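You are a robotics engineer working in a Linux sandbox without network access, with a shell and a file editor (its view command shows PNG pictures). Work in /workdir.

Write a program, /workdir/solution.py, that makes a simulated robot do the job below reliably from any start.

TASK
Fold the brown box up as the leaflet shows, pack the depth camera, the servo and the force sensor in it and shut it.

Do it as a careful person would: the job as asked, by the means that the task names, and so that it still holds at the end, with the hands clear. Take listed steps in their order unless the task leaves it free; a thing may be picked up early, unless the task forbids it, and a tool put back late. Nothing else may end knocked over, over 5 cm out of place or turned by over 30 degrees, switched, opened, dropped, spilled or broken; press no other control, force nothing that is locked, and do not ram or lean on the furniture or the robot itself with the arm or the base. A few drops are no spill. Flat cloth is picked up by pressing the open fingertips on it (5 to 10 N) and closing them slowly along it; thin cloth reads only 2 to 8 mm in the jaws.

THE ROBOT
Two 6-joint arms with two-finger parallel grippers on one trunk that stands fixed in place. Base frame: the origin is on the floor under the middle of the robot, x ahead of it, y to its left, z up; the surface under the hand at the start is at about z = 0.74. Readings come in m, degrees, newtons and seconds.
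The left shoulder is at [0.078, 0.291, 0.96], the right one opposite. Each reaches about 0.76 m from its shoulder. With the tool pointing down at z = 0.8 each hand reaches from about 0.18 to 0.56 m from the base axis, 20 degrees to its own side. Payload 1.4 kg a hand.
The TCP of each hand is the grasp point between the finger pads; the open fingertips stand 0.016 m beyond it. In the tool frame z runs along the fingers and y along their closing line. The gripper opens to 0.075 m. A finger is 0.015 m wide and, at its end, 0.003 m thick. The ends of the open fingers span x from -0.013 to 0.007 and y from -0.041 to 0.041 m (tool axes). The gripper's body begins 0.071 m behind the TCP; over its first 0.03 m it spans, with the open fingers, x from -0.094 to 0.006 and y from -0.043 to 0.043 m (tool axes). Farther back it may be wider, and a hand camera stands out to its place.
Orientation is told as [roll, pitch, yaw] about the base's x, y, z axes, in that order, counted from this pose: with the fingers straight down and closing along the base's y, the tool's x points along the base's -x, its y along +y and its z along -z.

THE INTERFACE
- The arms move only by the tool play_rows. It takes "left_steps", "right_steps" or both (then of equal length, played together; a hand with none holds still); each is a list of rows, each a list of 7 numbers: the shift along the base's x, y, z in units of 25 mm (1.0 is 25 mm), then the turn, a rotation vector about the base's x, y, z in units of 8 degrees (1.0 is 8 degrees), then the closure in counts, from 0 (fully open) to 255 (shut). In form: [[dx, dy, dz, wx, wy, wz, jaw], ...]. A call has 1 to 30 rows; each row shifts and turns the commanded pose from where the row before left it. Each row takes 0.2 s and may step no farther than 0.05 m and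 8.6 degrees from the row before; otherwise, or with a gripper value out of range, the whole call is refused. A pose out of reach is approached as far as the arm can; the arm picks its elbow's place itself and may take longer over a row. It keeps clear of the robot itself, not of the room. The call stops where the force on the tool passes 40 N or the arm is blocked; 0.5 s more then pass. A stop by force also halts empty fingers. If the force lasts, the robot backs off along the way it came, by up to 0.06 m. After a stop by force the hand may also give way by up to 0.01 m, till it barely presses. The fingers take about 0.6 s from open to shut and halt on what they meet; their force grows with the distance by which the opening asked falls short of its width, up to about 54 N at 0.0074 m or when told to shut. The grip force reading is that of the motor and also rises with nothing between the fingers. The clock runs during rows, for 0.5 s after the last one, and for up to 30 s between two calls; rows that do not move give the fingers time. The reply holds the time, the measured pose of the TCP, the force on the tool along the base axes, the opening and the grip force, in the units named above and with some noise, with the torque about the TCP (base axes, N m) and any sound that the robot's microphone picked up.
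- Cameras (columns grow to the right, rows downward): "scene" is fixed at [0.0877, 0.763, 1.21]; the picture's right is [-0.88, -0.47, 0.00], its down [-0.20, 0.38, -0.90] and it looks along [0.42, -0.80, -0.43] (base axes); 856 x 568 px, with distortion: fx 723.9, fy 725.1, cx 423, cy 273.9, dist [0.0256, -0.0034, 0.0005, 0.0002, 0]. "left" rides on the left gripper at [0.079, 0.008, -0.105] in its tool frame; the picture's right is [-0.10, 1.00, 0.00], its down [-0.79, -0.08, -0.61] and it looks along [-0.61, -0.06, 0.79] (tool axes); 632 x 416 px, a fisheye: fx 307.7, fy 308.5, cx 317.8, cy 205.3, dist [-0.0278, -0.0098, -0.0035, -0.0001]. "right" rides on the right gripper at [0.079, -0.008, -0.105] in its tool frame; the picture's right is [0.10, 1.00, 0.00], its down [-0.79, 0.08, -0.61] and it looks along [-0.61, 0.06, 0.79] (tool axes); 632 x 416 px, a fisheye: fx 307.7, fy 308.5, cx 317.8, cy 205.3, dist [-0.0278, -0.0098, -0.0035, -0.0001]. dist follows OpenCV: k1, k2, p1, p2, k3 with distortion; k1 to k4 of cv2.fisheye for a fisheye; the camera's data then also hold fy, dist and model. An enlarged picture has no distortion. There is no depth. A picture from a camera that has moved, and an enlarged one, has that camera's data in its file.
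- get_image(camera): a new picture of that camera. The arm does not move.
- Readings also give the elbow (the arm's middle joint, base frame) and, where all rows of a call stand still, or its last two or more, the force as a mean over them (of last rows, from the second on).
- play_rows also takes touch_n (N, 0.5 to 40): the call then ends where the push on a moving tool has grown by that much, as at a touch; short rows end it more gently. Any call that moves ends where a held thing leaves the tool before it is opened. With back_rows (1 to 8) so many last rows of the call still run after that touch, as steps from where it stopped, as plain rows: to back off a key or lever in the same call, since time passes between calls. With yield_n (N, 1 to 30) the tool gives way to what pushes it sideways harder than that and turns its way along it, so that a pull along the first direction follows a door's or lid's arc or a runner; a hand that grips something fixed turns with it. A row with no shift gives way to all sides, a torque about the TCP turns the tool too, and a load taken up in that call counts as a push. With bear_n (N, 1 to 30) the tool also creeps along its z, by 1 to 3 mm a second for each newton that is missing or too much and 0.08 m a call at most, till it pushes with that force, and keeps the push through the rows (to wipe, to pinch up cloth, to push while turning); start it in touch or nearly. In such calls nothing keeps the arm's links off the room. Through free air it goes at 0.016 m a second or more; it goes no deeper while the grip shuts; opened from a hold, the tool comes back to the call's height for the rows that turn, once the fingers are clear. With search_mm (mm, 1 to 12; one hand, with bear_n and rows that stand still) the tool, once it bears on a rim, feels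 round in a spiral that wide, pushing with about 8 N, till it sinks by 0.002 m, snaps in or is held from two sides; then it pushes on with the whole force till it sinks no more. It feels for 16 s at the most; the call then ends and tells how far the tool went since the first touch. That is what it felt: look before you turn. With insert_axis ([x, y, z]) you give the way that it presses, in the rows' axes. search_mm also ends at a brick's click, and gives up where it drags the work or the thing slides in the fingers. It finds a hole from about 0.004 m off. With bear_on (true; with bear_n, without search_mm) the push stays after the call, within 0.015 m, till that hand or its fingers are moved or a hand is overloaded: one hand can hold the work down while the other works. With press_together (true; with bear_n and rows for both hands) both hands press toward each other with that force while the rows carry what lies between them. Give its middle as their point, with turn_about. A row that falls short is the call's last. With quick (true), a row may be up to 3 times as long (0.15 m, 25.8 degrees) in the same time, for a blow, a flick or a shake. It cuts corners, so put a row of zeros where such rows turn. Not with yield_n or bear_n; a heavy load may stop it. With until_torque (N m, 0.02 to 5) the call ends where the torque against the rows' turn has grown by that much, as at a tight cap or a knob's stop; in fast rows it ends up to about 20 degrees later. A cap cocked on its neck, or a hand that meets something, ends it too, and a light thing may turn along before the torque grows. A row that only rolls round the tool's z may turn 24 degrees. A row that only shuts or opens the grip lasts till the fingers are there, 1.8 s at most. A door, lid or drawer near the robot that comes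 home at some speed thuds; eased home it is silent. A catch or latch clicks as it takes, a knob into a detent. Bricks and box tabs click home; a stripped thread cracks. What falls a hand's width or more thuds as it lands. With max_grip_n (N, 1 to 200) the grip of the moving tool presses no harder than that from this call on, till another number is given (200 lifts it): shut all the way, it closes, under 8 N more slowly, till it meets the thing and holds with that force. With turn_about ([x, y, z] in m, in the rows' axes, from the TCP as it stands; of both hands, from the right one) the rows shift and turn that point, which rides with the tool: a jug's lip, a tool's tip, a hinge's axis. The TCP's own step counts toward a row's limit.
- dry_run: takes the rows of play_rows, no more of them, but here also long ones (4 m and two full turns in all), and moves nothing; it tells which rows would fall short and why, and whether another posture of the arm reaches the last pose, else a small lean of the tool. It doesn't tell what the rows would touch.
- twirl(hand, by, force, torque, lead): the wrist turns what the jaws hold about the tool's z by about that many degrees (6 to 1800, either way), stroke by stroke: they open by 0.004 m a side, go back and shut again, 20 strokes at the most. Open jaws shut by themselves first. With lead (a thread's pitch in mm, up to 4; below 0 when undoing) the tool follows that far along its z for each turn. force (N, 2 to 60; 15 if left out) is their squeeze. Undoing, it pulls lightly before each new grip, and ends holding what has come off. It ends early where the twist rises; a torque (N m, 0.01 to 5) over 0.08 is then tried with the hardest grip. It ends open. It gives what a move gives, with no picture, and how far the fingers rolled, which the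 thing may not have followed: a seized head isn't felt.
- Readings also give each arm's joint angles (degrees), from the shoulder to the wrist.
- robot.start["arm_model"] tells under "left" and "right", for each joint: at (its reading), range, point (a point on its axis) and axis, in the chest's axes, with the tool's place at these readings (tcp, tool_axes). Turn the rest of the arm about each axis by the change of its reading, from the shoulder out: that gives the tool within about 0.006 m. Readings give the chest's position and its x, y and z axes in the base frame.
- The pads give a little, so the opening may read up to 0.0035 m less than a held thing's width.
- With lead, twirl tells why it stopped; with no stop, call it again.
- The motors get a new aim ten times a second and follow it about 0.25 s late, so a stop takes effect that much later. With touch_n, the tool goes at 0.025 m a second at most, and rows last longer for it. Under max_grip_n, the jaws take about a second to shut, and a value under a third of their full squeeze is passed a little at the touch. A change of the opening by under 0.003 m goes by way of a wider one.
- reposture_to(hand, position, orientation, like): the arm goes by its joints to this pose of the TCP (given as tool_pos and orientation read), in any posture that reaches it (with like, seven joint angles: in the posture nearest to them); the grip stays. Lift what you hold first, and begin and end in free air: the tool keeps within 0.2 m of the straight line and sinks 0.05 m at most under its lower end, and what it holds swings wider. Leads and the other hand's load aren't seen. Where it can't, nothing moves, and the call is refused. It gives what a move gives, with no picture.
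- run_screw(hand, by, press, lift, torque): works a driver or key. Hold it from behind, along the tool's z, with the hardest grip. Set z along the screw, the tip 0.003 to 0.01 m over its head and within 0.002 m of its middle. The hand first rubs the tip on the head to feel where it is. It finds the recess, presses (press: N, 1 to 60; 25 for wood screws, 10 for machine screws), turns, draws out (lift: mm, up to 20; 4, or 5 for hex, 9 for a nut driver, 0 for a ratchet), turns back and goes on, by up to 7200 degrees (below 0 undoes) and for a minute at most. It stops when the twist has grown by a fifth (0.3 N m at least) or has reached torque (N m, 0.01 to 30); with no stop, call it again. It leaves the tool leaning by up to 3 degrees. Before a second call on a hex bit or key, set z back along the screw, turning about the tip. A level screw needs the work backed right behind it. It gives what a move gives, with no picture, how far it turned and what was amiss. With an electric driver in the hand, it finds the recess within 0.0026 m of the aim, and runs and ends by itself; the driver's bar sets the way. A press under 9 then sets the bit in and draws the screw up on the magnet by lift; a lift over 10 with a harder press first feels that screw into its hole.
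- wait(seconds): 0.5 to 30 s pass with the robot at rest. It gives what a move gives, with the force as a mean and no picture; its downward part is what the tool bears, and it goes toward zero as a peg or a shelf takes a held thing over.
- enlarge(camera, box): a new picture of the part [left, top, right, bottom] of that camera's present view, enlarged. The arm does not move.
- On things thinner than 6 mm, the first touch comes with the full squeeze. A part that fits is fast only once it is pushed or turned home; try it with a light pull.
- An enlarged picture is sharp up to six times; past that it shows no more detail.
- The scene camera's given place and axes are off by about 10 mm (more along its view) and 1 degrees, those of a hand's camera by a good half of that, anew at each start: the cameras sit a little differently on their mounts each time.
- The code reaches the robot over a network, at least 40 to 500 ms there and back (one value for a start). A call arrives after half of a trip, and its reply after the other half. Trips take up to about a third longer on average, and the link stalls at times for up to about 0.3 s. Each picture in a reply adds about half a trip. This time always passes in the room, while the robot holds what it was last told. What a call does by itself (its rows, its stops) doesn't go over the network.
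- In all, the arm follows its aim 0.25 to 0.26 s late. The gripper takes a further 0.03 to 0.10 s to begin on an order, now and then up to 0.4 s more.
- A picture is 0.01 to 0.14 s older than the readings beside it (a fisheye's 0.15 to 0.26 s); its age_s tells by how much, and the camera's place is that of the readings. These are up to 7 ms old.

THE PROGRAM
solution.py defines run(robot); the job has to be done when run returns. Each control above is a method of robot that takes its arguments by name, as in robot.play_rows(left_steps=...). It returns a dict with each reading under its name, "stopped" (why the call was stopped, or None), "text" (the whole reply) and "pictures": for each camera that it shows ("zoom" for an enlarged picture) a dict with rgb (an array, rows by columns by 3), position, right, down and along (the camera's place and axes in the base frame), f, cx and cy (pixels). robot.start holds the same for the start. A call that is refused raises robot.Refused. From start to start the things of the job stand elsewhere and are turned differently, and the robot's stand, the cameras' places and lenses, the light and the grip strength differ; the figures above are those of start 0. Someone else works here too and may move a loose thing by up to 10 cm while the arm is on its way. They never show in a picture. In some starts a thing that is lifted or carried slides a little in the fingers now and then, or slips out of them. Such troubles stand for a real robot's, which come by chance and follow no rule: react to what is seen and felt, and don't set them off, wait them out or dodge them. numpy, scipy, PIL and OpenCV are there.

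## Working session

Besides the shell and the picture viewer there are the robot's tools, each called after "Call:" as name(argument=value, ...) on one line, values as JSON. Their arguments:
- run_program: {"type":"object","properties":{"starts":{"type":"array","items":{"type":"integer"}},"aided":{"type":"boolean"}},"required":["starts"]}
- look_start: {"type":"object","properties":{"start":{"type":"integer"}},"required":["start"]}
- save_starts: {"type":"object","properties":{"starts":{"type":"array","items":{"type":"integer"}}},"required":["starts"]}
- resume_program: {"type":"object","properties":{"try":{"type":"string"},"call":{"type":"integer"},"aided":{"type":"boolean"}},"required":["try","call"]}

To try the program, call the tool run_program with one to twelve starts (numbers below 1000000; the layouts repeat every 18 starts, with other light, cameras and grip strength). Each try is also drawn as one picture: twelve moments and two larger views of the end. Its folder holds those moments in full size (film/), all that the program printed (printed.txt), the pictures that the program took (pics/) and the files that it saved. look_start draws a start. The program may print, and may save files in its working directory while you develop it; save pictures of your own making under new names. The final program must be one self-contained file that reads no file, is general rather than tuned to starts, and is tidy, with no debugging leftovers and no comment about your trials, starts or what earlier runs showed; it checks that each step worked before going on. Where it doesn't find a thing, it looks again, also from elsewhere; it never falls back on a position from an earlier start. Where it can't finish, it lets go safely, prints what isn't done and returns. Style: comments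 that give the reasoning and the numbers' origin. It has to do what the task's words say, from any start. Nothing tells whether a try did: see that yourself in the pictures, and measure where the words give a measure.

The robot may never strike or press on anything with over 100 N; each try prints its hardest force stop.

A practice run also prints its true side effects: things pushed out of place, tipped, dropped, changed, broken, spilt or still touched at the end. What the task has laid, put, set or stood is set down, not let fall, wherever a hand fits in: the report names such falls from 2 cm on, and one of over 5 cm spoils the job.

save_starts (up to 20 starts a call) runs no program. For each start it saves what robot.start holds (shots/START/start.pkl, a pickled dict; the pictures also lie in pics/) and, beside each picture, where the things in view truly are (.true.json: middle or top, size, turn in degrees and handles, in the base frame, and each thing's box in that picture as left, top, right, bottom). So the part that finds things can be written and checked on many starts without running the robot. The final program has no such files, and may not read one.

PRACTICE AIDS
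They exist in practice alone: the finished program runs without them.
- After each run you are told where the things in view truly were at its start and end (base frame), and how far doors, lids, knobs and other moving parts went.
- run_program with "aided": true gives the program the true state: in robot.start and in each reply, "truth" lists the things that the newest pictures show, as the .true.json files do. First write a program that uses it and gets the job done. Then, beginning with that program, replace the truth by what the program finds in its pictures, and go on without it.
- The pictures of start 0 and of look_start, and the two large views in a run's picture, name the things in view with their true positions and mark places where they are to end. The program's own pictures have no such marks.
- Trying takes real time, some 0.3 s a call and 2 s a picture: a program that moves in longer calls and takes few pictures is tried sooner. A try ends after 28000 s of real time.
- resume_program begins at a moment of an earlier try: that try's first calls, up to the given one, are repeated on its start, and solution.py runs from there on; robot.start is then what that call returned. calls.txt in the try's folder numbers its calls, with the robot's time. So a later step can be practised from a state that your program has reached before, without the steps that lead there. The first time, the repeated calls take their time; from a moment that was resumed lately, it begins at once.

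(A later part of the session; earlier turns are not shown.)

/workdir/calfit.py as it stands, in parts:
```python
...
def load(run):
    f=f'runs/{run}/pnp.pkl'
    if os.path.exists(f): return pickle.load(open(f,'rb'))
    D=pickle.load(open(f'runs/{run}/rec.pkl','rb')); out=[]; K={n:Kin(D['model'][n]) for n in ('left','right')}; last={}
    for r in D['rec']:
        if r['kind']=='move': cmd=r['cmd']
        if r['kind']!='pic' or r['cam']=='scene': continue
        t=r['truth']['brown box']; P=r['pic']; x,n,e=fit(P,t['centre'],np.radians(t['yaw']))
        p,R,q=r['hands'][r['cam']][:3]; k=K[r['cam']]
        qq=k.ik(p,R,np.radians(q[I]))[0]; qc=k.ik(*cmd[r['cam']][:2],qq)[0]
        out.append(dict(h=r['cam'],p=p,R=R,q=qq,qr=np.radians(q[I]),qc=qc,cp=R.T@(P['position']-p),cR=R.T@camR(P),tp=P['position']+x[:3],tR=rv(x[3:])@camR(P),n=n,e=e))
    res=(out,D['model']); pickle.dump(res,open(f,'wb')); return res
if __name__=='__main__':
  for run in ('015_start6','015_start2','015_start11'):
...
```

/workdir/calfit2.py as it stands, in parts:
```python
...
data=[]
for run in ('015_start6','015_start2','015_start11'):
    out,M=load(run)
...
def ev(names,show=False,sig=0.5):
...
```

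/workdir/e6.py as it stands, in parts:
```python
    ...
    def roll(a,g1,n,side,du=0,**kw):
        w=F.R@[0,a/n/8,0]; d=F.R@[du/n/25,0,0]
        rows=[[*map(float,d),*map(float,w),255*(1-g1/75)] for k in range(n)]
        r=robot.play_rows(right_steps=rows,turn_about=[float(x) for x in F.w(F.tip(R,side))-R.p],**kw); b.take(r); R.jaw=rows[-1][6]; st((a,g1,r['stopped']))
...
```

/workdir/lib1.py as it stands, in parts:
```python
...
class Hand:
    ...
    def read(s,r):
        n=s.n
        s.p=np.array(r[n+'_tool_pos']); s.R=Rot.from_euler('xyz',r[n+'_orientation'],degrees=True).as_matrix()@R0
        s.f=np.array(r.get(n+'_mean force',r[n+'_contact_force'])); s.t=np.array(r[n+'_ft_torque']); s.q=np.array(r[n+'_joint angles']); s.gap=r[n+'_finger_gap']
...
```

View /workdir/v/a.jpg

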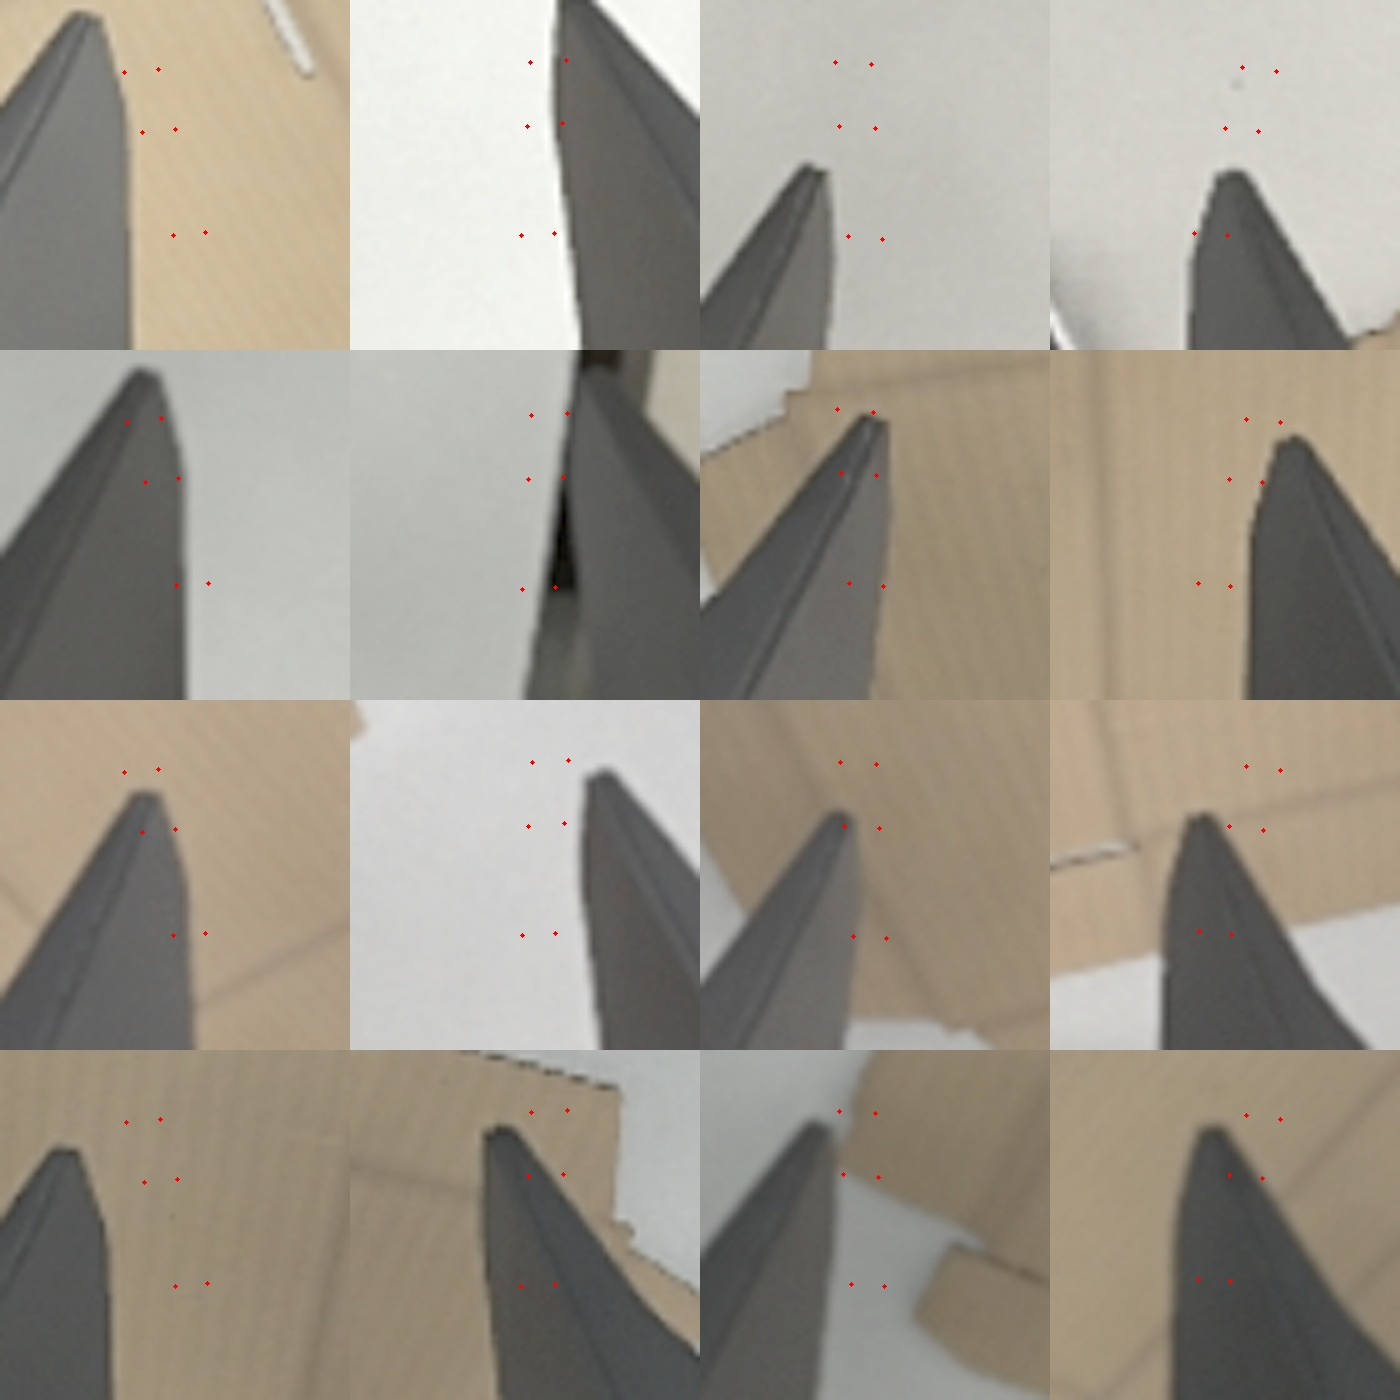

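```bash
cd /workdir; python3 - <<'EOF'
import json,glob,numpy as np,collections
D=collections.defaultdict(list)
for s in range(18):
    T={}
    for f in glob.glob(f'shots/{s}/pics/*.true.json'):
        t=json.load(open(f))
        for x in (t if isinstance(t,list) else t['things']): T[x['name']]=x
    if 'brown box lid flap' not in T or 'brown box inner wall' not in T or 'brown box' not in T: continue
    d=np.array(T['brown box lid flap']['centre'])-T['brown box inner wall']['centre']; v=d/np.linalg.norm(d); u=np.cross(v,[0,0,1]); c=np.array(T['brown box']['centre'])
    for n,x in T.items():
        if 'pivot' in x: p=np.array(x['pivot'])-c; D[n].append([p@u,p@v,x['pivot'][2]])
for n in sorted(D): print(n,len(D[n]),(np.mean(D[n],0)*1000).round(1))
EOF
mkdir -p src; cat > src/a_geom.py <<'EOF'
import cv2
import numpy as np
from scipy.spatial.transform import Rotation

TABLE = 0.74                      # height of the table top, as the task gives it
MM = 0.001
X, Y, Z = np.eye(3)
DOWN = np.diag([-1.0, 1.0, -1.0])  # the tool's axes at orientation [0, 0, 0]
TIP = 0.016                       # the fingertips stand this far beyond the TCP
OPEN = 75.0                       # widest opening, mm


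def rot(vec):
    """Rotation matrix of a rotation vector in radians."""
    return cv2.Rodrigues(np.asarray(vec, float))[0]


def turn(axis, degrees):
    return rot(np.asarray(axis, float) * np.radians(degrees))


def rotvec(matrix):
    return Rotation.from_matrix(matrix).as_rotvec()


def norm(vec):
    return np.linalg.norm(vec, axis=-1)


def unit(vec):
    vec = np.asarray(vec, float)
    return vec / (norm(vec)[..., None] + 1e-12)


def cross(a, b):
    """np.cross without its overhead, which would dominate the kinematics."""
    a, b = np.asarray(a), np.asarray(b)
    return a[..., [1, 2, 0]] * b[..., [2, 0, 1]] - a[..., [2, 0, 1]] * b[..., [1, 2, 0]]


def spins(axes, points):
    """Twists (6 x n: velocity of the origin, then spin) of turns about axes through points."""
    return np.hstack([cross(points, axes), axes]).T


def shifts(ways):
    """Twists (6 x n) of shifts along ways."""
    return np.hstack([ways, np.zeros_like(ways)]).T


def inside(polygon, points):
    """Which 2-D points lie in the polygon (even-odd rule)."""
    a, b = polygon, np.roll(polygon, -1, 0)
    x, y = points[..., 0, None], points[..., 1, None]
    at = a[:, 0] + (y - a[:, 1]) * (b[:, 0] - a[:, 0]) / (b[:, 1] - a[:, 1] + 1e-15)
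    return (((a[:, 1] > y) != (b[:, 1] > y)) & (x < at)).sum(-1) % 2 == 1


def sample(image, pixels):
    """Bilinear values of an image at pixels (..., 2)."""
    flat = np.float32(pixels).reshape(len(pixels), -1, 2)
    out = cv2.remap(image, flat, None, cv2.INTER_LINEAR, borderMode=cv2.BORDER_CONSTANT)
    return out.reshape(pixels.shape[:-1] + image.shape[2:])


class Lens:
    """Maps between a camera's own axes and its pixels."""

    def __init__(self, picture):
        self.f = np.array([picture['f'], picture.get('fy', picture['f'])])
        self.c = np.array([picture['cx'], picture['cy']])
        self.fisheye = picture.get('model') == 'fisheye'
        dist = list(picture.get('dist', [0] * 5))
        # The tangential terms of the scene camera are below a tenth of a pixel.
        self.k = dist[:4] if self.fisheye else [dist[0], dist[1], dist[4], 0]

    def stretch(self, r):
        k, s = self.k, r * r
        return 1 + s * (k[0] + s * (k[1] + s * (k[2] + s * k[3])))

    def pixels(self, points):
        side = norm(points[..., :2]) + 1e-12
        angle = np.minimum(np.arctan2(side, points[..., 2]), 1.4 if self.fisheye else 1.0)
        r = angle if self.fisheye else np.tan(angle)
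        return self.c + self.f * points[..., :2] * (r * self.stretch(r) / side)[..., None]

    def rays(self, pixels):
        off = (pixels - self.c) / self.f
        seen = r = np.minimum(norm(off), 1.15)
        for _ in range(8):
            r = seen / self.stretch(r)
        angle = (r if self.fisheye else np.arctan(r))[..., None]
        return np.concatenate([unit(off) * np.sin(angle), np.cos(angle)], -1)


class Chain:
    """An arm's kinematics from robot.start['arm_model'], and a model of their errors.

    The errors are 6 joint offsets, 6 of the arm's foot, 5 link lengths and 6 of the
    camera's mount. SPREAD is their size, after the task's figures.
    """

    JOINTS = [0, 1, 3, 4, 5, 6]    # the third of the seven readings is no joint
    SPREAD = np.r_[[0.015] * 3, [0.035] * 3, [0.004] * 3, [0.006] * 3, [0.0015] * 5,
                   [0.006] * 3, [0.011] * 3]

    def __init__(self, model, chest):
        self.at = np.radians(model['at'])[self.JOINTS]
        self.range = np.radians(model['range'])[self.JOINTS]
        self.point = np.array(model['point'])[self.JOINTS] + chest
        self.axis = unit(np.array(model['axis'])[self.JOINTS])
        self.tcp = np.array(model['tcp']) + chest
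        self.axes = Rotation.from_matrix(np.array(model['tool_axes']).T).as_matrix()

    def forward(self, q):
        """TCP, tool axes, joint axes and joint points as the readings would tell them."""
        R, t, axes, points = np.eye(3), np.zeros(3), [], []
        for axis, point, angle in zip(self.axis, self.point, q - self.at):
            axes.append(R @ axis)
            points.append(R @ point + t)
            R = R @ rot(axis * angle)
            t = points[-1] - R @ point
        return R @ self.tcp + t, R @ self.axes, np.array(axes), np.array(points)

    @staticmethod
    def links(axes, points):
        return np.vstack([unit(points[2:5] - points[1:4]), axes[[1, 4]]])

    def true(self, q, err):
        """The same as forward, with the errors put in."""
        p, R, axes, points = self.forward(q + err[:6])
        foot = rot(err[9:12])
        p = points[0] + foot @ (p + err[12:17] @ self.links(axes, points) - points[0]) + err[6:9]
        return p, foot @ R, axes, points

    def solve(self, p, R, q, err=None):
        """Joint angles near q for a pose: a read one, or with err a true one. None if there are none."""
        weight = np.array([1, 1, 1, 0.2, 0.2, 0.2])
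        for _ in range(40):
            p1, R1, axes, points = self.forward(q) if err is None else self.true(q, err)
            miss = np.r_[p - p1, cv2.Rodrigues(R @ R1.T)[0][:, 0]] * weight
            if np.abs(miss).max() < 2e-5:
                return q
            J = np.hstack([cross(axes, p1 - points), axes]).T * weight[:, None]
            step = np.linalg.solve(J.T @ J + 1e-5 * np.eye(6), J.T @ miss)
            q = q + step * min(1, 0.4 / np.abs(step).max())
        return None

    def margin(self, q):
        """Degrees left to the nearest joint limit."""
        if q is None:
            return -90.0
        return np.degrees(min((q - self.range[:, 0]).min(), (self.range[:, 1] - q).min()))
EOF
cat > src/b_box.py <<'EOF'


# ---------------------------------------------------------------- the blank
# Measured in mm on pictures of the flat blank. u runs across the box, v from its front
# wall to its lid, and the origin is on the table under the middle of the base.
CARD = 3.0


def mirrored(half):
    return half + [(-u, v) for u, v in reversed(half)]


def blank_panels():
    """name: (parent, a point of the crease, the way out from the crease, outline)."""
    panels = {
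        'base': (None, (0, 0), (0, 1), mirrored([(91.6, -69.1), (91.6, 69.1)])),
        'front': ('base', (0, -69.1), (0, -1), mirrored([(92.6, -114.1), (92.6, -69.1)])),
        'top': ('front', (0, -114.1), (0, -1), mirrored([(88.6, -120.8), (88.6, -114.1)])),
        'inner': ('top', (0, -120.8), (0, -1), mirrored(
            [(33, -163.6), (34.5, -166.7), (65.5, -166.7), (67, -163.6), (85.5, -163.6), (88.6, -120.8)])),
        'back': ('base', (0, 69.1), (0, 1), mirrored([(91.3, 69.1), (91.3, 114.1)])),
        'lid': ('back', (0, 114.1), (0, 1), mirrored([(87.0, 114.1), (87.0, 242.1)])),
        'flap': ('lid', (0, 242.1), (0, 1), mirrored([(82, 242.1), (70.5, 278.8)])),
    }
    paired = {
        'side': ('base', (91.6, 0), (1, 0), [(91.6, -66.5), (136.6, -66.5), (136.6, 66.5), (91.6, 66.5)]),
        'front ear': ('side', (114.5, -65.7), (0, -1),
                      [(94.5, -124.3), (124.4, -124.3), (134.4, -104.4), (134.4, -65.7), (94.5, -65.7)]),
        'back ear': ('side', (114.5, 65.7), (0, 1),
                     [(94.5, 65.7), (134.4, 65.7), (134.4, 98.4), (124.4, 118.3), (94.5, 118.3)]),
        'wing': ('lid', (87.0, 190), (1, 0),
                 [(87.0, 121), (94, 122.5), (101.8, 127.3), (109.4, 135.6), (117, 147.7),
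                  (123.8, 161.6), (123.8, 221.3), (87.0, 235.5)]),
    }
    for name, (parent, at, out, outline) in paired.items():
        for s in (1, -1):
            panels[name, s] = ((parent, s) if parent in paired else parent, (s * at[0], at[1]),
                               (s * out[0], out[1]), [(s * u, v) for u, v in outline[::s]])
    return panels


class Panel:
    """A stiff piece of the blank, in m and in the flat blank's axes."""

    def __init__(self, index, parent, at, out, outline):
        self.index, self.parent = index, parent
        self.at = np.array([*at, CARD / 2]) * MM
        self.out = np.array([*out, 0.0])
        self.axis = cross(self.out, Z)             # folding turns about this axis
        self.outline = np.array(outline) * MM       # anticlockwise
        self.length = ((self.outline - self.at[:2]) @ self.out[:2]).max() / MM
        self.line = [index] + (parent.line if parent else [])


PANELS = {}
for _name, (_parent, *_rest) in blank_panels().items():
    PANELS[_name] = Panel(len(PANELS), PANELS.get(_parent), *_rest)
SLOT = [(32, -64.9), (32, -60), (68.5, -60), (68.5, -64.9)]


def blank_edges(step=4 * MM):
    """Points along all panels' edges: place, way out, panel, and the crease there (or 0)."""
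    rows = []
    loops = [(panel, panel.outline) for panel in PANELS.values()]
    loops += [(PANELS['base'], np.array([(s * u, v) for u, v in SLOT[::s]]) * MM) for s in (1, -1)]
    for panel, loop in loops:
        for a, b in zip(loop, np.roll(loop, -1, 0)):
            count, out = int(norm(b - a) / step), unit([b[1] - a[1], a[0] - b[0]])
            for k in range(count if count > 1 else 0):
                at = a + (b - a) * (k + 0.5) / count
                crease = [max(other.index, panel.index) for other in PANELS.values()
                          if (other.parent is panel or panel.parent is other)
                          and inside(other.outline, at + 0.3 * MM * out)]
                rows.append([*at, CARD / 2 * MM, *out, 0, panel.index, max(crease, default=0)])
    rows = np.array(rows)
    return rows[:, :3], rows[:, 3:6], rows[:, 6].astype(int), rows[:, 7].astype(int)


EDGE_AT, EDGE_OUT, EDGE_PANEL, EDGE_CREASE = blank_edges()
HANGS_ON = np.array([[k in panel.line for k in range(1, len(PANELS))] for panel in PANELS.values()])


class Shape:
    """The box in one state: x, y, lift, two tilts, yaw, then each crease's angle (radians)."""

    def __init__(self, state):
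        self.state = state
        self.angle = np.degrees(np.r_[0, state[6:]])
        R, t = [rot([state[3], state[4], 0]) @ rot(Z * state[5])], [state[:3] + Z * TABLE]
        for panel in list(PANELS.values())[1:]:
            k = panel.parent.index
            R.append(R[k] @ rot(panel.axis * state[5 + panel.index]))
            t.append(t[k] + (R[k] - R[-1]) @ panel.at)
        self.R, self.t = np.array(R), np.array(t)

    def point(self, name, flat):
        """Where a panel's point, given in mm on the flat blank, now is."""
        k = PANELS[name].index
        return np.asarray(flat, float) * MM @ self.R[k].T + self.t[k]

    def local(self, point, name='base'):
        k = PANELS[name].index
        return (point - self.t[k]) @ self.R[k] / MM

    def twists(self):
        panels = list(PANELS.values())[1:]
        axes = np.array([self.R[p.index] @ p.axis for p in panels])
        points = np.array([self.R[p.index] @ p.at + self.t[p.index] for p in panels])
        return np.hstack([shifts(np.eye(3)), spins(np.eye(3), self.t[0]), spins(axes, points)])

    def hides(self, eye, points, own):
        """Which points (on the panels own) lie behind another panel."""
        hidden = np.zeros(len(points), bool)
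        for panel in PANELS.values():
            k = panel.index
            e, p = (eye - self.t[k]) @ self.R[k], (points - self.t[k]) @ self.R[k]
            for level in (0.2 * MM, (CARD - 0.2) * MM):
                part = (level - e[2]) / (p[:, 2] - e[2] + 1e-12)
                test = np.flatnonzero((part > 0) & (part < 1) & (own != k) & ~hidden)
                hidden[test] = inside(panel.outline, e[:2] + part[test, None] * (p[test] - e)[:, :2])
        return hidden

    def edges(self, eye):
        """The edge points as an eye sees them: the rim of the face that it sees, the far rim
        of the cut (the same where the cut is turned away), the way out and the way along."""
        R = self.R[EDGE_PANEL]
        mid = np.einsum('nij,nj->ni', R, EDGE_AT) + self.t[EDGE_PANEL]
        out, up = np.einsum('nij,nj->ni', R, EDGE_OUT), R[:, :, 2]
        face = np.sign(((eye - mid) * up).sum(1))[:, None] * up * CARD / 2 * MM
        shows = (((eye - mid) * out).sum(1) > 0)[:, None]
        return mid + face, np.where(shows, mid - face, mid + face), out, cross(up, out)
EOF
cat > src/c_track.py <<'EOF'


# ---------------------------------------------------------------- seeing
class View:
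    """A picture of a hand's camera, with the arm's joints at that time."""

    def __init__(self, eye, picture, q, gap):
        self.eye, self.q, self.gap = eye, q, gap
        self.lens = Lens(picture)
        self.rgb = cv2.GaussianBlur(np.float32(picture['rgb']), (0, 0), 0.6)


def brownness(rgb):
    """Card gives about 0.2 in any light, the grey table and the fingers about 0."""
    return (rgb[..., 0] - rgb[..., 2]) / (rgb.sum(-1) + 20)


def edge_scores(rgb, at, normal, band, offsets, cut):
    """How well each edge's picture, shifted along its normal by each offset, is explained
    by: card, then a dark cut of band pixels, then anything else."""
    blur = max(1.0, 0.8 * (offsets[1] - offsets[0])) if len(offsets) > 1 else 1.0
    s = -3 * blur + np.linspace(0, 1, 12) * (band[:, None] + 6 * blur)
    card = 0.5 - 0.5 * np.tanh(0.85 * s / blur)
    beyond = 0.5 + 0.5 * np.tanh(0.85 * (s - band[:, None]) / blur)
    model = card + np.where(cut, 0.4, 1.0)[:, None] * (1 - card - beyond)
    basis = np.linalg.qr(np.stack([model, beyond], -1))[0]
    along = s[:, None, :, None] + offsets[None, :, None, None]
    seen = sample(rgb, at[:, None, None] + normal[:, None, None] * along).astype(float)
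    mean = seen.mean(2)
    gain = ((basis.transpose(0, 2, 1)[:, None] @ seen) ** 2).sum((2, 3)) / 12 - (mean ** 2).sum(-1)
    is_card = np.clip((brownness(seen[:, :, :2].mean(2)) - 0.06) / 0.05, 0, 1)
    return np.sqrt(np.maximum(gain, 0)) / (norm(mean) + 30) * is_card


class Tracker:
    """One iterated Kalman filter for both arms' errors and the box's state."""

    ARM = len(Chain.SPREAD)
    BOX = slice(2 * ARM, 2 * ARM + 5 + len(PANELS))
    JITTER = np.r_[[0.3 * MM] * 3, [0.001] * 3]     # what the error model leaves unexplained

    def __init__(self, chains, mounts):
        self.chains, self.mounts = chains, mounts
        self.x = np.zeros(self.BOX.stop + 6)
        self.cov = np.diag(np.r_[Chain.SPREAD, Chain.SPREAD, [1e-4] * (5 + len(PANELS)), self.JITTER] ** 2)

    def arm_slice(self, eye):
        return slice(eye * self.ARM, (eye + 1) * self.ARM)

    def errors(self, eye):
        return self.x[self.arm_slice(eye)]

    def shape(self):
        return Shape(self.x[self.BOX].copy())

    def reset(self, index, value, spread):
        self.x[index] = value
        self.cov[index, :] = self.cov[:, index] = 0
        self.cov[index, index] = np.square(spread)

    def camera(self, view, x=None):
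        """The camera's true place and axes, and its twist for each entry of the state."""
        x = self.x if x is None else x
        err, chain = x[self.arm_slice(view.eye)], self.chains[view.eye]
        p, R, axes, points = chain.true(view.q, err)
        at, facing = self.mounts[view.eye]
        R = rot(x[-3:]) @ R
        place = p + x[-6:-3] + R @ (at + err[17:20])
        twists = np.zeros((6, len(x)))
        twists[:, self.arm_slice(view.eye)] = np.hstack([
            spins(axes, points), shifts(np.eye(3)), spins(np.eye(3), points[0]),
            shifts(chain.links(axes, points)), shifts(R.T), spins(R.T, place)])
        twists[:, -6:] = np.hstack([shifts(np.eye(3)), spins(np.eye(3), p)])
        return place, R @ rot(err[20:23]) @ facing, twists

    def expect(self, view, x, free):
        """The edges that the view should show in state x."""
        place, axes, twists = self.camera(view, x)
        shape = Shape(x[self.BOX])
        rim, far, out, along = shape.edges(place)

        def pixels(points):
            return view.lens.pixels((points - place) @ axes)

        keep = np.flatnonzero((EDGE_CREASE == 0) | (np.abs(shape.angle[EDGE_CREASE]) > 45))
        keep = keep[sample(free, pixels(rim[keep])) > 0.99]
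        keep = keep[~shape.hides(place, rim[keep] - out[keep] * MM, EDGE_PANEL[keep])]
        rim, far, out, along = rim[keep], far[keep], out[keep], along[keep]
        at = pixels(rim)
        slope = np.stack([pixels(rim + 1e-5 * way) - at for way in np.eye(3)], -1) / 1e-5
        normal = unit(np.einsum('nij,nj->ni', slope, along))[:, ::-1] * [1, -1]
        pull = np.einsum('ni,nij->nj', normal, slope)
        sign = np.sign((pull * out).sum(1))[:, None]
        normal, pull = normal * sign, pull * sign
        wrench = np.hstack([pull, cross(rim, pull)])
        H = -wrench @ twists
        H[:, self.BOX] = wrench @ shape.twists() * np.c_[np.ones((len(keep), 6)), HANGS_ON[EDGE_PANEL[keep]]]
        return keep, at, normal, np.abs((pull * (far - rim)).sum(1)), H

    def fit(self, view, free, reach):
        """Fits the state to the view's edges, sought within each reach (pixels) in turn."""
        self.reset(np.arange(-6, 0), 0, self.JITTER)
        x, prior = self.x.copy(), np.linalg.inv(self.cov)
        for radius in reach:
            keep, at, normal, band, H = self.expect(view, x, free)
            if len(keep) < 20:
                return None
            step = max(0.5, radius / 12)
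            offsets = np.arange(-radius, radius + 0.01, step)
            score = edge_scores(view.rgb, at, normal, band, offsets, EDGE_CREASE[keep] == 0)
            best = np.clip((score * (1 - 0.4 * (offsets / radius) ** 2)).argmax(1), 1, len(offsets) - 2)
            low, top, high = (score[np.arange(len(keep)), best + k] for k in (-1, 0, 1))
            miss = offsets[best] + step * np.clip(0.5 * (high - low) / np.maximum(2 * top - low - high, 1e-6), -1, 1)
            trust = np.clip((top - 0.02) / 0.06, 0, 1)
            # Neighbouring points err alike, so each counts for less than its own noise would allow.
            noise, change = max(1.2, radius / 2), np.zeros(len(x))
            for scale in (4, 2, 1, 1, 1):
                left = miss - H @ change
                weight = trust / (1 + (left / (scale * max(0.6, radius / 6))) ** 2) ** 2 / noise ** 2
                info = prior + (H.T * weight) @ H
                change = np.linalg.solve(info, (H.T * weight) @ miss + prior @ (self.x - x))
            x += change
        return x, np.linalg.inv(info), keep, (np.abs(left) < 1.2) & (trust > 0.3), left, at, normal
EOF
cat > t2.py <<'EOF'
import pickle,sys,time
for f in ('a_geom','b_box','c_track'): exec(open(f'src/{f}.py').read())
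np.set_printoptions(precision=2,suppress=True,linewidth=200)
def setup(run):
    D=pickle.load(open(f'runs/{run}/rec.pkl','rb')); N=['left','right']
    ch=[Chain(D['model'][n],[0,0,.96]) for n in N]; V=[]; mounts={}
    for r in D['rec']:
        if r['kind']!='pic' or r['cam']=='scene': continue
        e=N.index(r['cam']); p,R,q,g=r['hands'][r['cam']][:4]; P=r['pic']
        V.append(View(e,P,ch[e].solve(p,R,np.radians(q[Chain.JOINTS])),g)); t=r['truth']['brown box']
        mounts[e]=(R.T@(P['position']-p),R.T@Rotation.from_matrix(np.array([P['right'],P['down'],P['along']]).T).as_matrix())
    T=Tracker(ch,mounts); T.reset(T.BOX.start+np.array([0,1,5]),[*t['centre'][:2],np.radians(t['yaw'])],[.0004,.0004,.005])
    free=[]
    for e in (0,1):
        m=np.max([v.rgb.mean(2) for v in V if v.eye==e],0); free.append(np.float32(cv2.erode(np.uint8(m>120),np.ones((9,9)),borderValue=0)))
    return T,V,free
if __name__=='__main__':
  res=np.zeros(len(EDGE_AT)); cnt=res+1e-9
  for run in ('015_start6','015_start2','015_start11'):
    T,V,free=setup(run); t0=time.time(); J=[]
    T.JITTER=np.r_[[0.7 * MM] * 3, [0.002] * 3]
    for v in V:
        x,C,keep,ok,left,at,nn=T.fit(v,free[v.eye],(36,24,14,8,4,3,3)); T.x,T.cov=x,C
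    x0=T.x.copy(); T.cov=np.eye(len(x0))*1e-12; T.JITTER=np.r_[[5 * MM] * 3, [0.02] * 3]; out=[]
    for v in V:
        x,C,keep,ok,left,at,nn=T.fit(v,free[v.eye],(8,4,3,3)); J.append(np.r_[x[-6:-3]*1000,np.degrees(x[-3:]),ok.mean(),np.median(np.abs(left))])
        H=T.expect(v,x,free[v.eye]); sh=Shape(x[T.BOX]); sc=np.zeros(len(res)); sc[H[0]]=(H[4][:,T.BOX][:,:3]*(EDGE_OUT[H[0]]@sh.R[0].T)).sum(1)/1000
        k=keep[ok]; res[k]+=left[ok]*sc[k]; cnt[k]+=sc[k]**2
        out.append(T.camera(v,x)[:2])
    o,M=pickle.load(open(f'runs/{run}/pnp.pkl','rb'))
    for a,b in zip(o,out): a['tp'],a['tR']=b
    pickle.dump((o,M),open(f'runs/{run}/pnp.pkl','wb'))
    J=np.array(J); print(run,time.time()-t0,np.sqrt((J**2).mean(0)),J[:,6].min())
    for e in (0,1): r=x0[T.arm_slice(e)]; print(np.degrees(r[:6]),r[6:9]*1e3,np.degrees(r[9:12]),r[12:17]*1e3,r[17:20]*1e3,np.degrees(r[20:]))
  key=np.c_[EDGE_PANEL,EDGE_OUT[:,:2].round(3),(EDGE_AT*EDGE_OUT).sum(1).round(5)*1000]
  for k in np.unique(key,axis=0):
    m=(key==k).all(1)
    if cnt[m].sum()>50: print(list(PANELS)[int(k[0])],k[1:],'%.2f'%(res[m].sum()/cnt[m].sum()),end=' | ')
EOF
python3 t2.py; python3 calfit2.py | head -9
```

```text
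brown box back wall 10 [1.00e-01 6.90e+01 7.41e+02]
brown box front wall 10 [ 2.00e-01 -6.92e+01  7.41e+02]
brown box inner wall 10 [ 1.000e-01 -1.208e+02  7.410e+02]
brown box left back ear 2 [-114.7   66.   741. ]
brown box left front ear 4 [-114.9  -65.7  741. ]
brown box left lid wing 6 [-86.9 178.1 741. ]
brown box left side 2 [-9.17e+01  5.00e-01  7.41e+02]
brown box lid 9 [-1.00e-01  1.14e+02  7.41e+02]
brown box lid flap 10 [-1.000e-01  2.421e+02  7.410e+02]
brown box right back ear 9 [115.   65.7 741. ]
brown box right front ear 10 [114.9 -65.6 741. ]
brown box right lid wing 9 [ 87.2 178.4 741. ]
brown box right side 9 [ 9.18e+01 -1.00e-01  7.41e+02]
brown box wall top 10 [ 2.000e-01 -1.141e+02  7.410e+02]
015_start6 3.6117069721221924 [0.61 0.77 0.69 0.2  0.21 0.16 0.91 0.19] 0.7955801104972375
[-0.17  0.76 -0.24  2.18  0.06 -0.99] [ 9.06 -0.73 -5.42] [ 0.28 -0.66  0.03] [ 0.58 -1.   -2.44 -0.5   1.01] [-3.05 -3.41  6.52] [-0.21 -0.29  0.12]
[ 0.12  0.79  0.21 -3.12  0.01 -1.89] [-6.75  1.64 -2.66] [ 0.04 -0.85  0.02] [-0.4  -2.24 -0.76 -0.42  1.41] [ 6.94  2.24 -8.18] [-0.42 -0.24 -0.33]
015_start2 3.759108543395996 [0.53 0.71 0.65 0.19 0.18 0.13 0.89 0.21] 0.7857142857142857
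[-0.71  0.6  -0.1   0.31 -2.71  2.03] [ 3.74  2.59 -5.4 ] [ 0.37 -0.69  0.11] [-0.21 -1.76 -0.93  0.35 -0.14] [-7.86 -2.34  0.01] [-0.02 -0.41 -0.09]
[0.21 0.71 0.27 0.55 0.09 0.38] [ 7.29 -0.78 -2.14] [-0.2  -0.73  0.03] [-0.37 -0.74 -1.67 -0.18  1.46] [-4.2  -2.05  1.18] [ 0.61  0.22 -0.04]
015_start11 3.763183355331421 [0.63 0.52 0.74 0.16 0.19 0.13 0.87 0.22] 0.6895424836601307
[ 0.52  0.49  0.08  1.9   1.46 -1.3 ] [11.53 -3.4  -6.65] [ 0.23 -0.8  -0.08] [-0.63 -2.06 -1.68  0.36 -0.19] [-3.12  4.54  3.74] [-0.43 -0.27  0.08]
[-0.31  0.47 -0.12 -2.38 -1.1  -0.48] [-7.37 -0.26 -1.83] [-0.15 -0.55 -0.05] [ 0.31 -1.36 -1.5  -0.69  1.07] [ 0.57  3.63 -3.47] [-0.58  0.24 -0.17]
base [-1.   0.  91.6] -0.37 | base [ 0. -1. 60.] -0.09 | base [  0.    1.  -64.9] -0.01 | base [ 1.   0.  91.6] -0.25 | front [-1.   0.  92.6] -0.43 | front [  0.   -1.  114.1] 0.28 | front [ 1.   0.  92.6] -0.40 | inner [-1.   -0.07 97.1 ] 0.12 | inner [  0.   -1.  163.6] 0.14 | inner [  0.   -1.  166.7] -0.03 | inner [ 1.   -0.07 97.1 ] 0.05 | back [-1.   0.  91.3] -0.40 | back [  0.    1.  114.1] 0.15 | back [ 1.   0.  91.3] -0.25 | lid [-1.  0. 87.] 0.27 | lid [ 1.  0. 87.] 0.13 | flap [ -0.95   0.3  150.64] -0.04 | flap [  0.    1.  278.8] 0.05 | flap [  0.95   0.3  150.64] 0.10 | ('side', 1) [ 0.  -1.  66.5] -0.21 | ('side', 1) [ 0.   1.  66.5] 0.01 | ('side', 1) [  1.    0.  136.6] -0.18 | ('side', -1) [ -1.    0.  136.6] -0.21 | ('side', -1) [ 0.  -1.  66.5] -0.27 | ('side', -1) [ 0.   1.  66.5] -0.15 | ('front ear', 1) [ -1.    0.  -94.5] -0.52 | ('front ear', 1) [  0.   -1.  124.3] -0.10 | ('front ear', 1) [  0.89  -0.45 166.97] 0.05 | ('front ear', 1) [  1.    0.  134.4] 0.11 | ('front ear', -1) [ -1.    0.  134.4] 0.14 | ('front ear', -1) [ -0.89  -0.45 166.97] 0.11 | ('front ear', -1) [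  0.   -1.  124.3] -0.04 | ('front ear', -1) [  1.    0.  -94.5] -0.59 | ('back ear', 1) [ -1.    0.  -94.5] -0.23 | ('back ear', 1) [  0.    1.  118.3] 0.13 | ('back ear', 1) [  0.89   0.45 164.27] 0.11 | ('back ear', 1) [  1.    0.  134.4] 0.09 | ('back ear', -1) [ -1.    0.  134.4] 0.09 | ('back ear', -1) [ -0.89   0.45 164.27] 0.02 | ('back ear', -1) [  0.    1.  118.3] -0.15 | ('back ear', -1) [  1.    0.  -94.5] -0.63 | ('wing', 1) [  0.36   0.93 251.03] 0.21 | ('wing', 1) [  0.52  -0.85 -55.06] -0.10 | ('wing', 1) [  0.74  -0.68 -10.89] -0.06 | ('wing', 1) [ 0.85 -0.53 20.52] 0.03 | ('wing', 1) [ 0.9  -0.44 40.19] 0.10 | ('wing', 1) [  1.    0.  123.8] 0.06 | ('wing', -1) [ -1.    0.  123.8] 0.09 | ('wing', -1) [-0.9  -0.44 40.19] 0.07 | ('wing', -1) [-0.85 -0.53 20.52] -0.02 | ('wing', -1) [ -0.74  -0.68 -10.89] -0.17 | ('wing', -1) [ -0.52  -0.85 -55.06] -0.22 | ('wing', -1) [ -0.36   0.93 251.03] -0.03 | (2760, array([0.99, 0.95, 1.3 , 0.3 , 0.24, 0.18]))
{'comp': 2219, 'sg': 2675, 'dirn': 2533, 'gain': 2211, 'ecc': 2107, 'ecc2': 2121, 'link': 2261, 'base': 755}
['dq', 'mount', 'box', 'base'] (755, array([0.67, 0.67, 0.71, 0.19, 0.18, 0.15]))
{'comp': 527, 'sg': 649, 'dirn': 769, 'gain': 647, 'ecc': 613, 'ecc2': 644, 'link': 661}
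['dq', 'mount', 'box', 'base', 'comp'] (527, array([0.61, 0.57, 0.56, 0.12, 0.13, 0.13]))
{'sg': 562, 'dirn': 611, 'gain': 620, 'ecc': 589, 'ecc2': 592, 'link': 553}
['dq', 'mount', 'box', 'base', 'comp', 'link'] (553, array([0.54, 0.55, 0.53, 0.12, 0.12, 0.13]))
{'sg': 584, 'dirn': 646, 'gain': 655, 'ecc': 620, 'ecc2': 616}
['dq', 'mount', 'box', 'base', 'comp', 'link', 'sg'] (584, array([0.54, 0.54, 0.52, 0.11, 0.11, 0.13]))
```

```bash
cd /workdir; cat > t3.py <<'EOF'
exec(open('calfit2.py').read().split("cur=['dq'")[0])
for run,h,B,y in data:
    B['bt']=B['base'][:,:3]*[2,.6,.3]; B['br']=B['base'][:,3:]*.3
for n in (['bt','comp'],['bt','br','comp'],['bt','comp','sg'],['bt','comp','link'],['bt','comp','dirn'],['bt','comp','gain']): print(n,ev(['dq','mount','box']+n))
for run,h,B,y in data:
    for n in ('link','dirn','gain','sg','ecc','ecc2'): B[n]=B[n]*.25
for n in ('link','dirn','gain','sg','ecc','ecc2'): print(n,ev(['dq','mount','box','bt','comp',n]))
ev(['dq','mount','box','bt','comp','dirn'],['bt','comp','dirn','mount'])
EOF
python3 t3.py
```

```text
['bt', 'comp'] (1302, array([0.68, 0.71, 1.01, 0.26, 0.19, 0.17]))
['bt', 'br', 'comp'] (646, array([0.62, 0.58, 0.6 , 0.14, 0.13, 0.12]))
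['bt', 'comp', 'sg'] (1314, array([0.68, 0.71, 0.99, 0.25, 0.18, 0.17]))
['bt', 'comp', 'link'] (1307, array([0.64, 0.66, 0.98, 0.27, 0.18, 0.17]))
['bt', 'comp', 'dirn'] (1238, array([0.66, 0.67, 0.83, 0.25, 0.17, 0.16]))
['bt', 'comp', 'gain'] (1378, array([0.66, 0.7 , 1.  , 0.26, 0.18, 0.16]))
link (1267, array([0.65, 0.66, 0.98, 0.27, 0.18, 0.17]))
dirn (1153, array([0.66, 0.67, 0.83, 0.25, 0.17, 0.16]))
gain (1313, array([0.66, 0.7 , 1.  , 0.26, 0.18, 0.16]))
sg (1287, array([0.68, 0.71, 1.  , 0.25, 0.18, 0.17]))
ecc (1269, array([0.64, 0.69, 0.98, 0.26, 0.18, 0.16]))
ecc2 (1259, array([0.64, 0.68, 0.97, 0.26, 0.18, 0.16]))
l  mount [-0.62 -0.68  1.44 -0.29 -0.6   0.49] bt [ 0.93 -0.25 -2.19] comp [ 0.    0.58 -0.55  0.4  -0.05  0.2 ] dirn [-0.36 -0.92 -0.29 -0.06 -0.6  -0.86]
r  mount [ 1.46  0.51 -1.06 -1.01 -0.53 -0.41] bt [-0.91 -0.21 -0.46] comp [ 0.    0.57  0.04  0.18 -0.61  1.27] dirn [-0.08  0.31  0.07 -0.33 -1.32 -1.04]
l  mount [-1.74 -0.36  0.45  0.19 -0.82 -0.32] bt [ 0.05  0.53 -1.66] comp [ 0.    0.41 -0.17  0.2  -0.01 -0.16] dirn [-0.34 -1.2  -1.52 -0.58 -0.04 -0.42]
r  mount [-0.66 -0.23  0.43  0.98  0.38  0.1 ] bt [ 0.6   0.09 -1.34] comp [ 0.    0.35  0.16  0.25 -0.31  0.38] dirn [ 0.05  0.26  0.18 -0.03 -0.51  0.13]
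l  mount [-0.7   0.85  1.3  -0.59 -0.52  0.1 ] bt [ 0.87 -0.45 -2.81] comp [ 0.    0.4   0.18  0.23 -0.39  0.41] dirn [ 0.26 -0.8  -0.72 -0.12 -1.07 -0.1 ]
r  mount [ 0.07  0.53 -0.33 -0.98  0.32 -0.3 ] bt [-0.81 -0.39  0.38] comp [ 0.    0.34  0.1   0.17 -0.32  1.2 ] dirn [-0.78 -0.1  -0.05 -0.3  -0.12  0.24]
```

```bash
cd /workdir; cat > t3.py <<'EOF'
exec(open('calfit2.py').read().split("cur=['dq'")[0])
names=['dq','mount','box','base','comp','dirn','link','sg','gain']
A=[np.hstack([B[n] for n in names]) for _,_,B,_ in data]; Y=[d[3] for d in data]; m=A[0].shape[1]
mu=np.zeros(m); var=np.ones(m); sig=0.5; fix=16
for it in range(300):
    Ci=[np.linalg.inv((a*var)@a.T+np.eye(len(y))*sig**2) for a,y in zip(A,Y)]
    mu[fix:]=np.linalg.solve(sum(a[:,fix:].T@c@a[:,fix:] for a,c in zip(A,Ci))+np.eye(m-fix)*6,sum(a[:,fix:].T@c@y for a,c,y in zip(A,Ci,Y)))
    xs=[var*(a.T@c@(y-a@mu)) for a,c,y in zip(A,Ci,Y)]; ps=[var-var**2*np.einsum('ij,ij->j',a,c@a) for a,c in zip(A,Ci)]
    var[fix:]=(np.mean(np.square(xs),0)+np.mean(ps,0))[fix:]
    r=np.concatenate([y-a@(mu+x) for a,y,x in zip(A,Y,xs)]); sig=r.std()*1.15
i=0
for n in names:
    k=data[0][2][n].shape[1]; print(n,mu[i:i+k],np.sqrt(var[i:i+k]))
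    if n in('base','dq'): print(np.array(xs)[:,i:i+k]+mu[i:i+k])
    i+=k
print(r.reshape(-1,6).std(0)/[1,1,1,3,3,3])
EOF
python3 t3.py
```

```text
dq [0. 0. 0. 0. 0. 0.] [1. 1. 1. 1. 1. 1.]
[[-0.03  0.17  0.12  1.07 -0.04 -0.47]
 [ 0.21  0.26  0.13 -1.77  0.15 -1.08]
 [-0.71  0.08  0.22 -0.05 -1.56  1.13]
 [ 0.18 -0.01  0.24  0.46  0.13  0.12]
 [ 0.5  -0.    0.08  1.09  0.88 -0.92]
 [-0.15  0.15  0.07 -1.55 -0.56 -0.21]]
mount [0. 0. 0. 0. 0. 0.] [1. 1. 1. 1. 1. 1.]
box [0. 0. 0. 0.] [1. 1. 1. 1.]
base [ 0.14 -0.09 -0.34  0.14 -1.77  0.03] [1.68 0.11 0.42 0.15 0.16 0.18]
[[ 2.14 -0.11 -0.47  0.18 -1.68  0.03]
 [-1.6  -0.09 -0.11  0.32 -1.99  0.03]
 [ 0.07 -0.05 -0.48  0.26 -1.81  0.03]
 [ 1.59 -0.07 -0.43  0.06 -1.73  0.03]
 [ 2.39 -0.14 -1.08  0.03 -1.83  0.02]
 [-1.47 -0.11  0.18  0.03 -1.87  0.02]]
comp [ 0.    0.2   0.06  0.21 -0.09  0.07] [1.   0.01 0.01 0.01 0.01 0.03]
dirn [-0.06 -0.1  -0.04 -0.06 -0.15 -0.09] [0.05 0.01 0.   0.   0.01 0.07]
link [-0.22 -0.15 -0.1  -0.07  0.09] [0.01 0.15 0.12 0.16 0.03]
sg [0.   0.04 0.05 0.11 0.2  0.3 ] [1.   0.17 0.17 0.03 0.01 0.02]
gain [-0.02  0.07  0.04  0.06 -0.03  0.  ] [0.01 0.01 0.03 0.02 0.01 0.  ]
[0.55 0.54 0.52 0.09 0.11 0.12]
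```

```bash
cd /workdir; python3 - <<'EOF'
import re
s=open('src/a_geom.py').read()
s=s.replace('''    The errors are 6 joint offsets, 6 of the arm's foot, 5 link lengths and 6 of the
    camera's mount. SPREAD is their size, after the task's figures.
''','''    The errors are 6 joint offsets, 6 of the arm's foot, the sag of 5 joints for each metre
    of the gripper's lever, and 6 of the camera's mount. USUAL and SPREAD are their size for
    this make of arm; their values are found anew from pictures of the blank.
''')
s=s.replace('''    SPREAD = np.r_[[0.015] * 3, [0.035] * 3, [0.004] * 3, [0.006] * 3, [0.0015] * 5,
                   [0.006] * 3, [0.011] * 3]
''','''    USUAL = np.r_[0, 0.003, 0.003, 0, 0, 0, 0, 0, -0.002, 0, -0.018, 0, 0.02, 0.005, 0.08, 0, 0, [0] * 6]
    SPREAD = np.r_[0.014, 0.006, 0.006, [0.035] * 3, 0.01, 0.002, 0.003, 0.003, 0.006, 0.003,
                   0.01, 0.01, 0.03, 0.03, 0.05, [0.006] * 3, [0.009] * 3]
''')
a=s.index('    @staticmethod\n    def links'); b=s.index('    def solve')
s=s[:a]+'''    @staticmethod
    def levers(p, R, axes, points):
        """The lever of the gripper's weight about each joint."""
        return cross(p + R @ [-0.035, 0, -0.1] - points, axes)[:, 2]

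    def true(self, q, err):
        """The same as forward, with the errors put in."""
        sag = self.levers(*self.forward(q)) * np.r_[0, err[12:17]]
        p, R, axes, points = self.forward(q + err[:6] + sag)
        foot = rot(err[9:12])
        return points[0] + foot @ (p - points[0]) + err[6:9], foot @ R, axes, points

'''+s[b:]
open('src/a_geom.py','w').write(s)
s=open('src/c_track.py').read()
s=s.replace("shifts(chain.links(axes, points)), shifts(R.T), spins(R.T, place)])","(spins(axes, points) * chain.levers(p, R, axes, points))[:, 1:], shifts(R.T), spins(R.T, place)])")
s=s.replace('''class Tracker:''','''def finger_apex(bright, near):
    """The pixel of a fingertip, in the brightest of many pictures: only the hand stays dark."""
    left, top, zoom = int(near[0]) - 45, int(near[1]) - 40, 4
    patch = cv2.resize(bright[top:top + 100, left:left + 90], None, fx=zoom, fy=zoom)
    level = (np.percentile(patch[-20 * zoom:], 10) + np.median(patch[:50 * zoom])) / 2
    labels = cv2.connectedComponents(np.uint8(patch < level))[1]
    rows, cols = np.nonzero(labels == np.bincount(labels[-1], minlength=2)[1:].argmax() + 1)
    tip = np.array([cols[rows < rows.min() + 3 * zoom].mean(), rows.min()])
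    return (tip + 0.5) / zoom - 0.5 + [left, top]


class Tracker:''')
open('src/c_track.py','w').write(s)
EOF
cat > t3.py <<'EOF'
from t2 import *
for run in ('015_start6','015_start2','015_start11'):
    T,V,free=setup(run); J=[]
    T.JITTER=np.r_[[0.5 * MM] * 3, [0.002] * 3]
    for v in V:
        p0=T.chains[v.eye].true(v.q,T.errors(v.eye))[0]
        x,C,keep,ok,left,at,nn=T.fit(v,free[v.eye],(36,24,14,8,4,3,3)); T.x,T.cov=x,C
        J.append(norm(T.chains[v.eye].true(v.q,T.errors(v.eye))[0]+x[-6:-3]-p0)*1000)
    print(np.array(J).round(1))
    for e in (0,1):
        r=T.errors(e); m=np.max([v.rgb.max(2) for v in V if v.eye==e],0); L=[v for v in V if v.eye==e][0].lens; at,fa=T.mounts[e]; o=[]
        for s in (-1,1):
            px=finger_apex(m,L.pixels((np.array([.004,s*.039,.016])-at)@fa)); d=rot(r[20:])@fa@L.rays(px); c=at+r[17:20]; o+=list((c+d*(.016-c[2])/d[2])[:2]*1000)
        print(np.array(o),'mount',r[17:20]*1e3,'sd',np.sqrt(np.diag(T.cov))[T.arm_slice(e)][17:20]*1e3,'foot',r[6:9]*1e3,r[9:12]*100,'sag',r[12:17]*100,'dq',r[:6]*100)
EOF
python3 t3.py
```

```text
[2.6 2.4 2.2 2.6 1.8 2.9 0.6 1.7 0.8 0.9 1.1 0.4 0.3 1.  0.9 1.5 1.1 0.9 1.2 0.7 4.5 2.8 2.4 2.4 3.3 2.5 1.6 2.4 0.5 0.7 0.6 0.8 1.1 0.3 0.7 0.7 0.7 0.4 0.5 0.9]
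[  5.16 -40.17   5.75  39.26] mount [-3.   -3.84  6.91] sd [0.24 1.03 0.54] foot [ 9.6  -0.07 -2.21] [ 0.35 -1.2   0.  ] sag [ 1.59 -0.1   6.06  0.74  0.51] dq [-0.03  0.56  0.05  3.54  0.16 -1.99]
[  4.45 -39.68   4.14  40.19] mount [ 7.02  2.44 -5.76] sd [0.28 1.14 0.59] foot [-8.94  1.81 -0.45] [ 0.26 -1.88 -0.  ] sag [2.53 1.29 3.62 7.37 3.12] dq [-0.06  0.1   0.88 -5.32  0.11 -3.49]
[7.3 8.6 3.8 1.5 3.5 1.  2.3 1.9 1.2 1.  0.5 0.7 1.  0.1 0.7 1.1 0.3 0.8 0.3 1.1 5.5 5.6 3.4 5.7 0.7 1.3 1.6 0.9 2.  0.6 1.  0.4 0.6 1.  0.5 1.2 1.  1.4 1.3 0.2]
[  4.22 -40.04   3.12  41.05] mount [-8.08 -2.17  1.12] sd [0.27 1.01 0.57] foot [ 2.66  2.63 -3.86] [ 0.4  -1.42  0.07] sag [2.09 1.24 2.89 2.4  0.99] dq [-1.58 -0.05  0.17  0.46 -4.69  3.55]
[  5.1  -39.66   5.01  39.57] mount [-3.99 -2.31  2.03] sd [0.26 1.04 0.5 ] foot [ 7.14 -2.16 -1.65] [-0.06 -1.54  0.03] sag [1.83 0.92 4.3  4.46 0.4 ] dq [0.57 0.1  0.86 1.19 0.24 0.93]
[7.6 3.1 5.5 3.  3.1 0.6 2.  0.7 0.5 0.8 0.5 0.7 1.3 0.5 1.6 1.6 0.8 1.1 0.7 0.8 6.9 2.6 1.1 4.7 0.5 0.4 1.2 0.8 0.7 2.2 0.5 1.1 0.3 0.5 0.4 0.5 0.5 1.1 0.9 0.7]
[  4.85 -40.05   4.99  39.15] mount [-3.11  4.57  5.87] sd [0.28 1.03 0.58] foot [11.   -0.46 -4.12] [ 0.24 -1.61 -0.06] sag [1.67 0.62 5.21 2.51 1.07] dq [ 1.33 -0.04  0.37  3.38  2.53 -2.28]
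[  4.85 -39.12   4.32  40.4 ] mount [ 0.58  3.73 -2.73] sd [0.25 1.06 0.48] foot [-9.5   0.43  0.15] [-0.02 -1.19 -0.05] sag [1.75 1.11 2.79 2.93 2.1 ] dq [-1.01 -0.12  0.26 -4.2  -1.79 -0.91]
```

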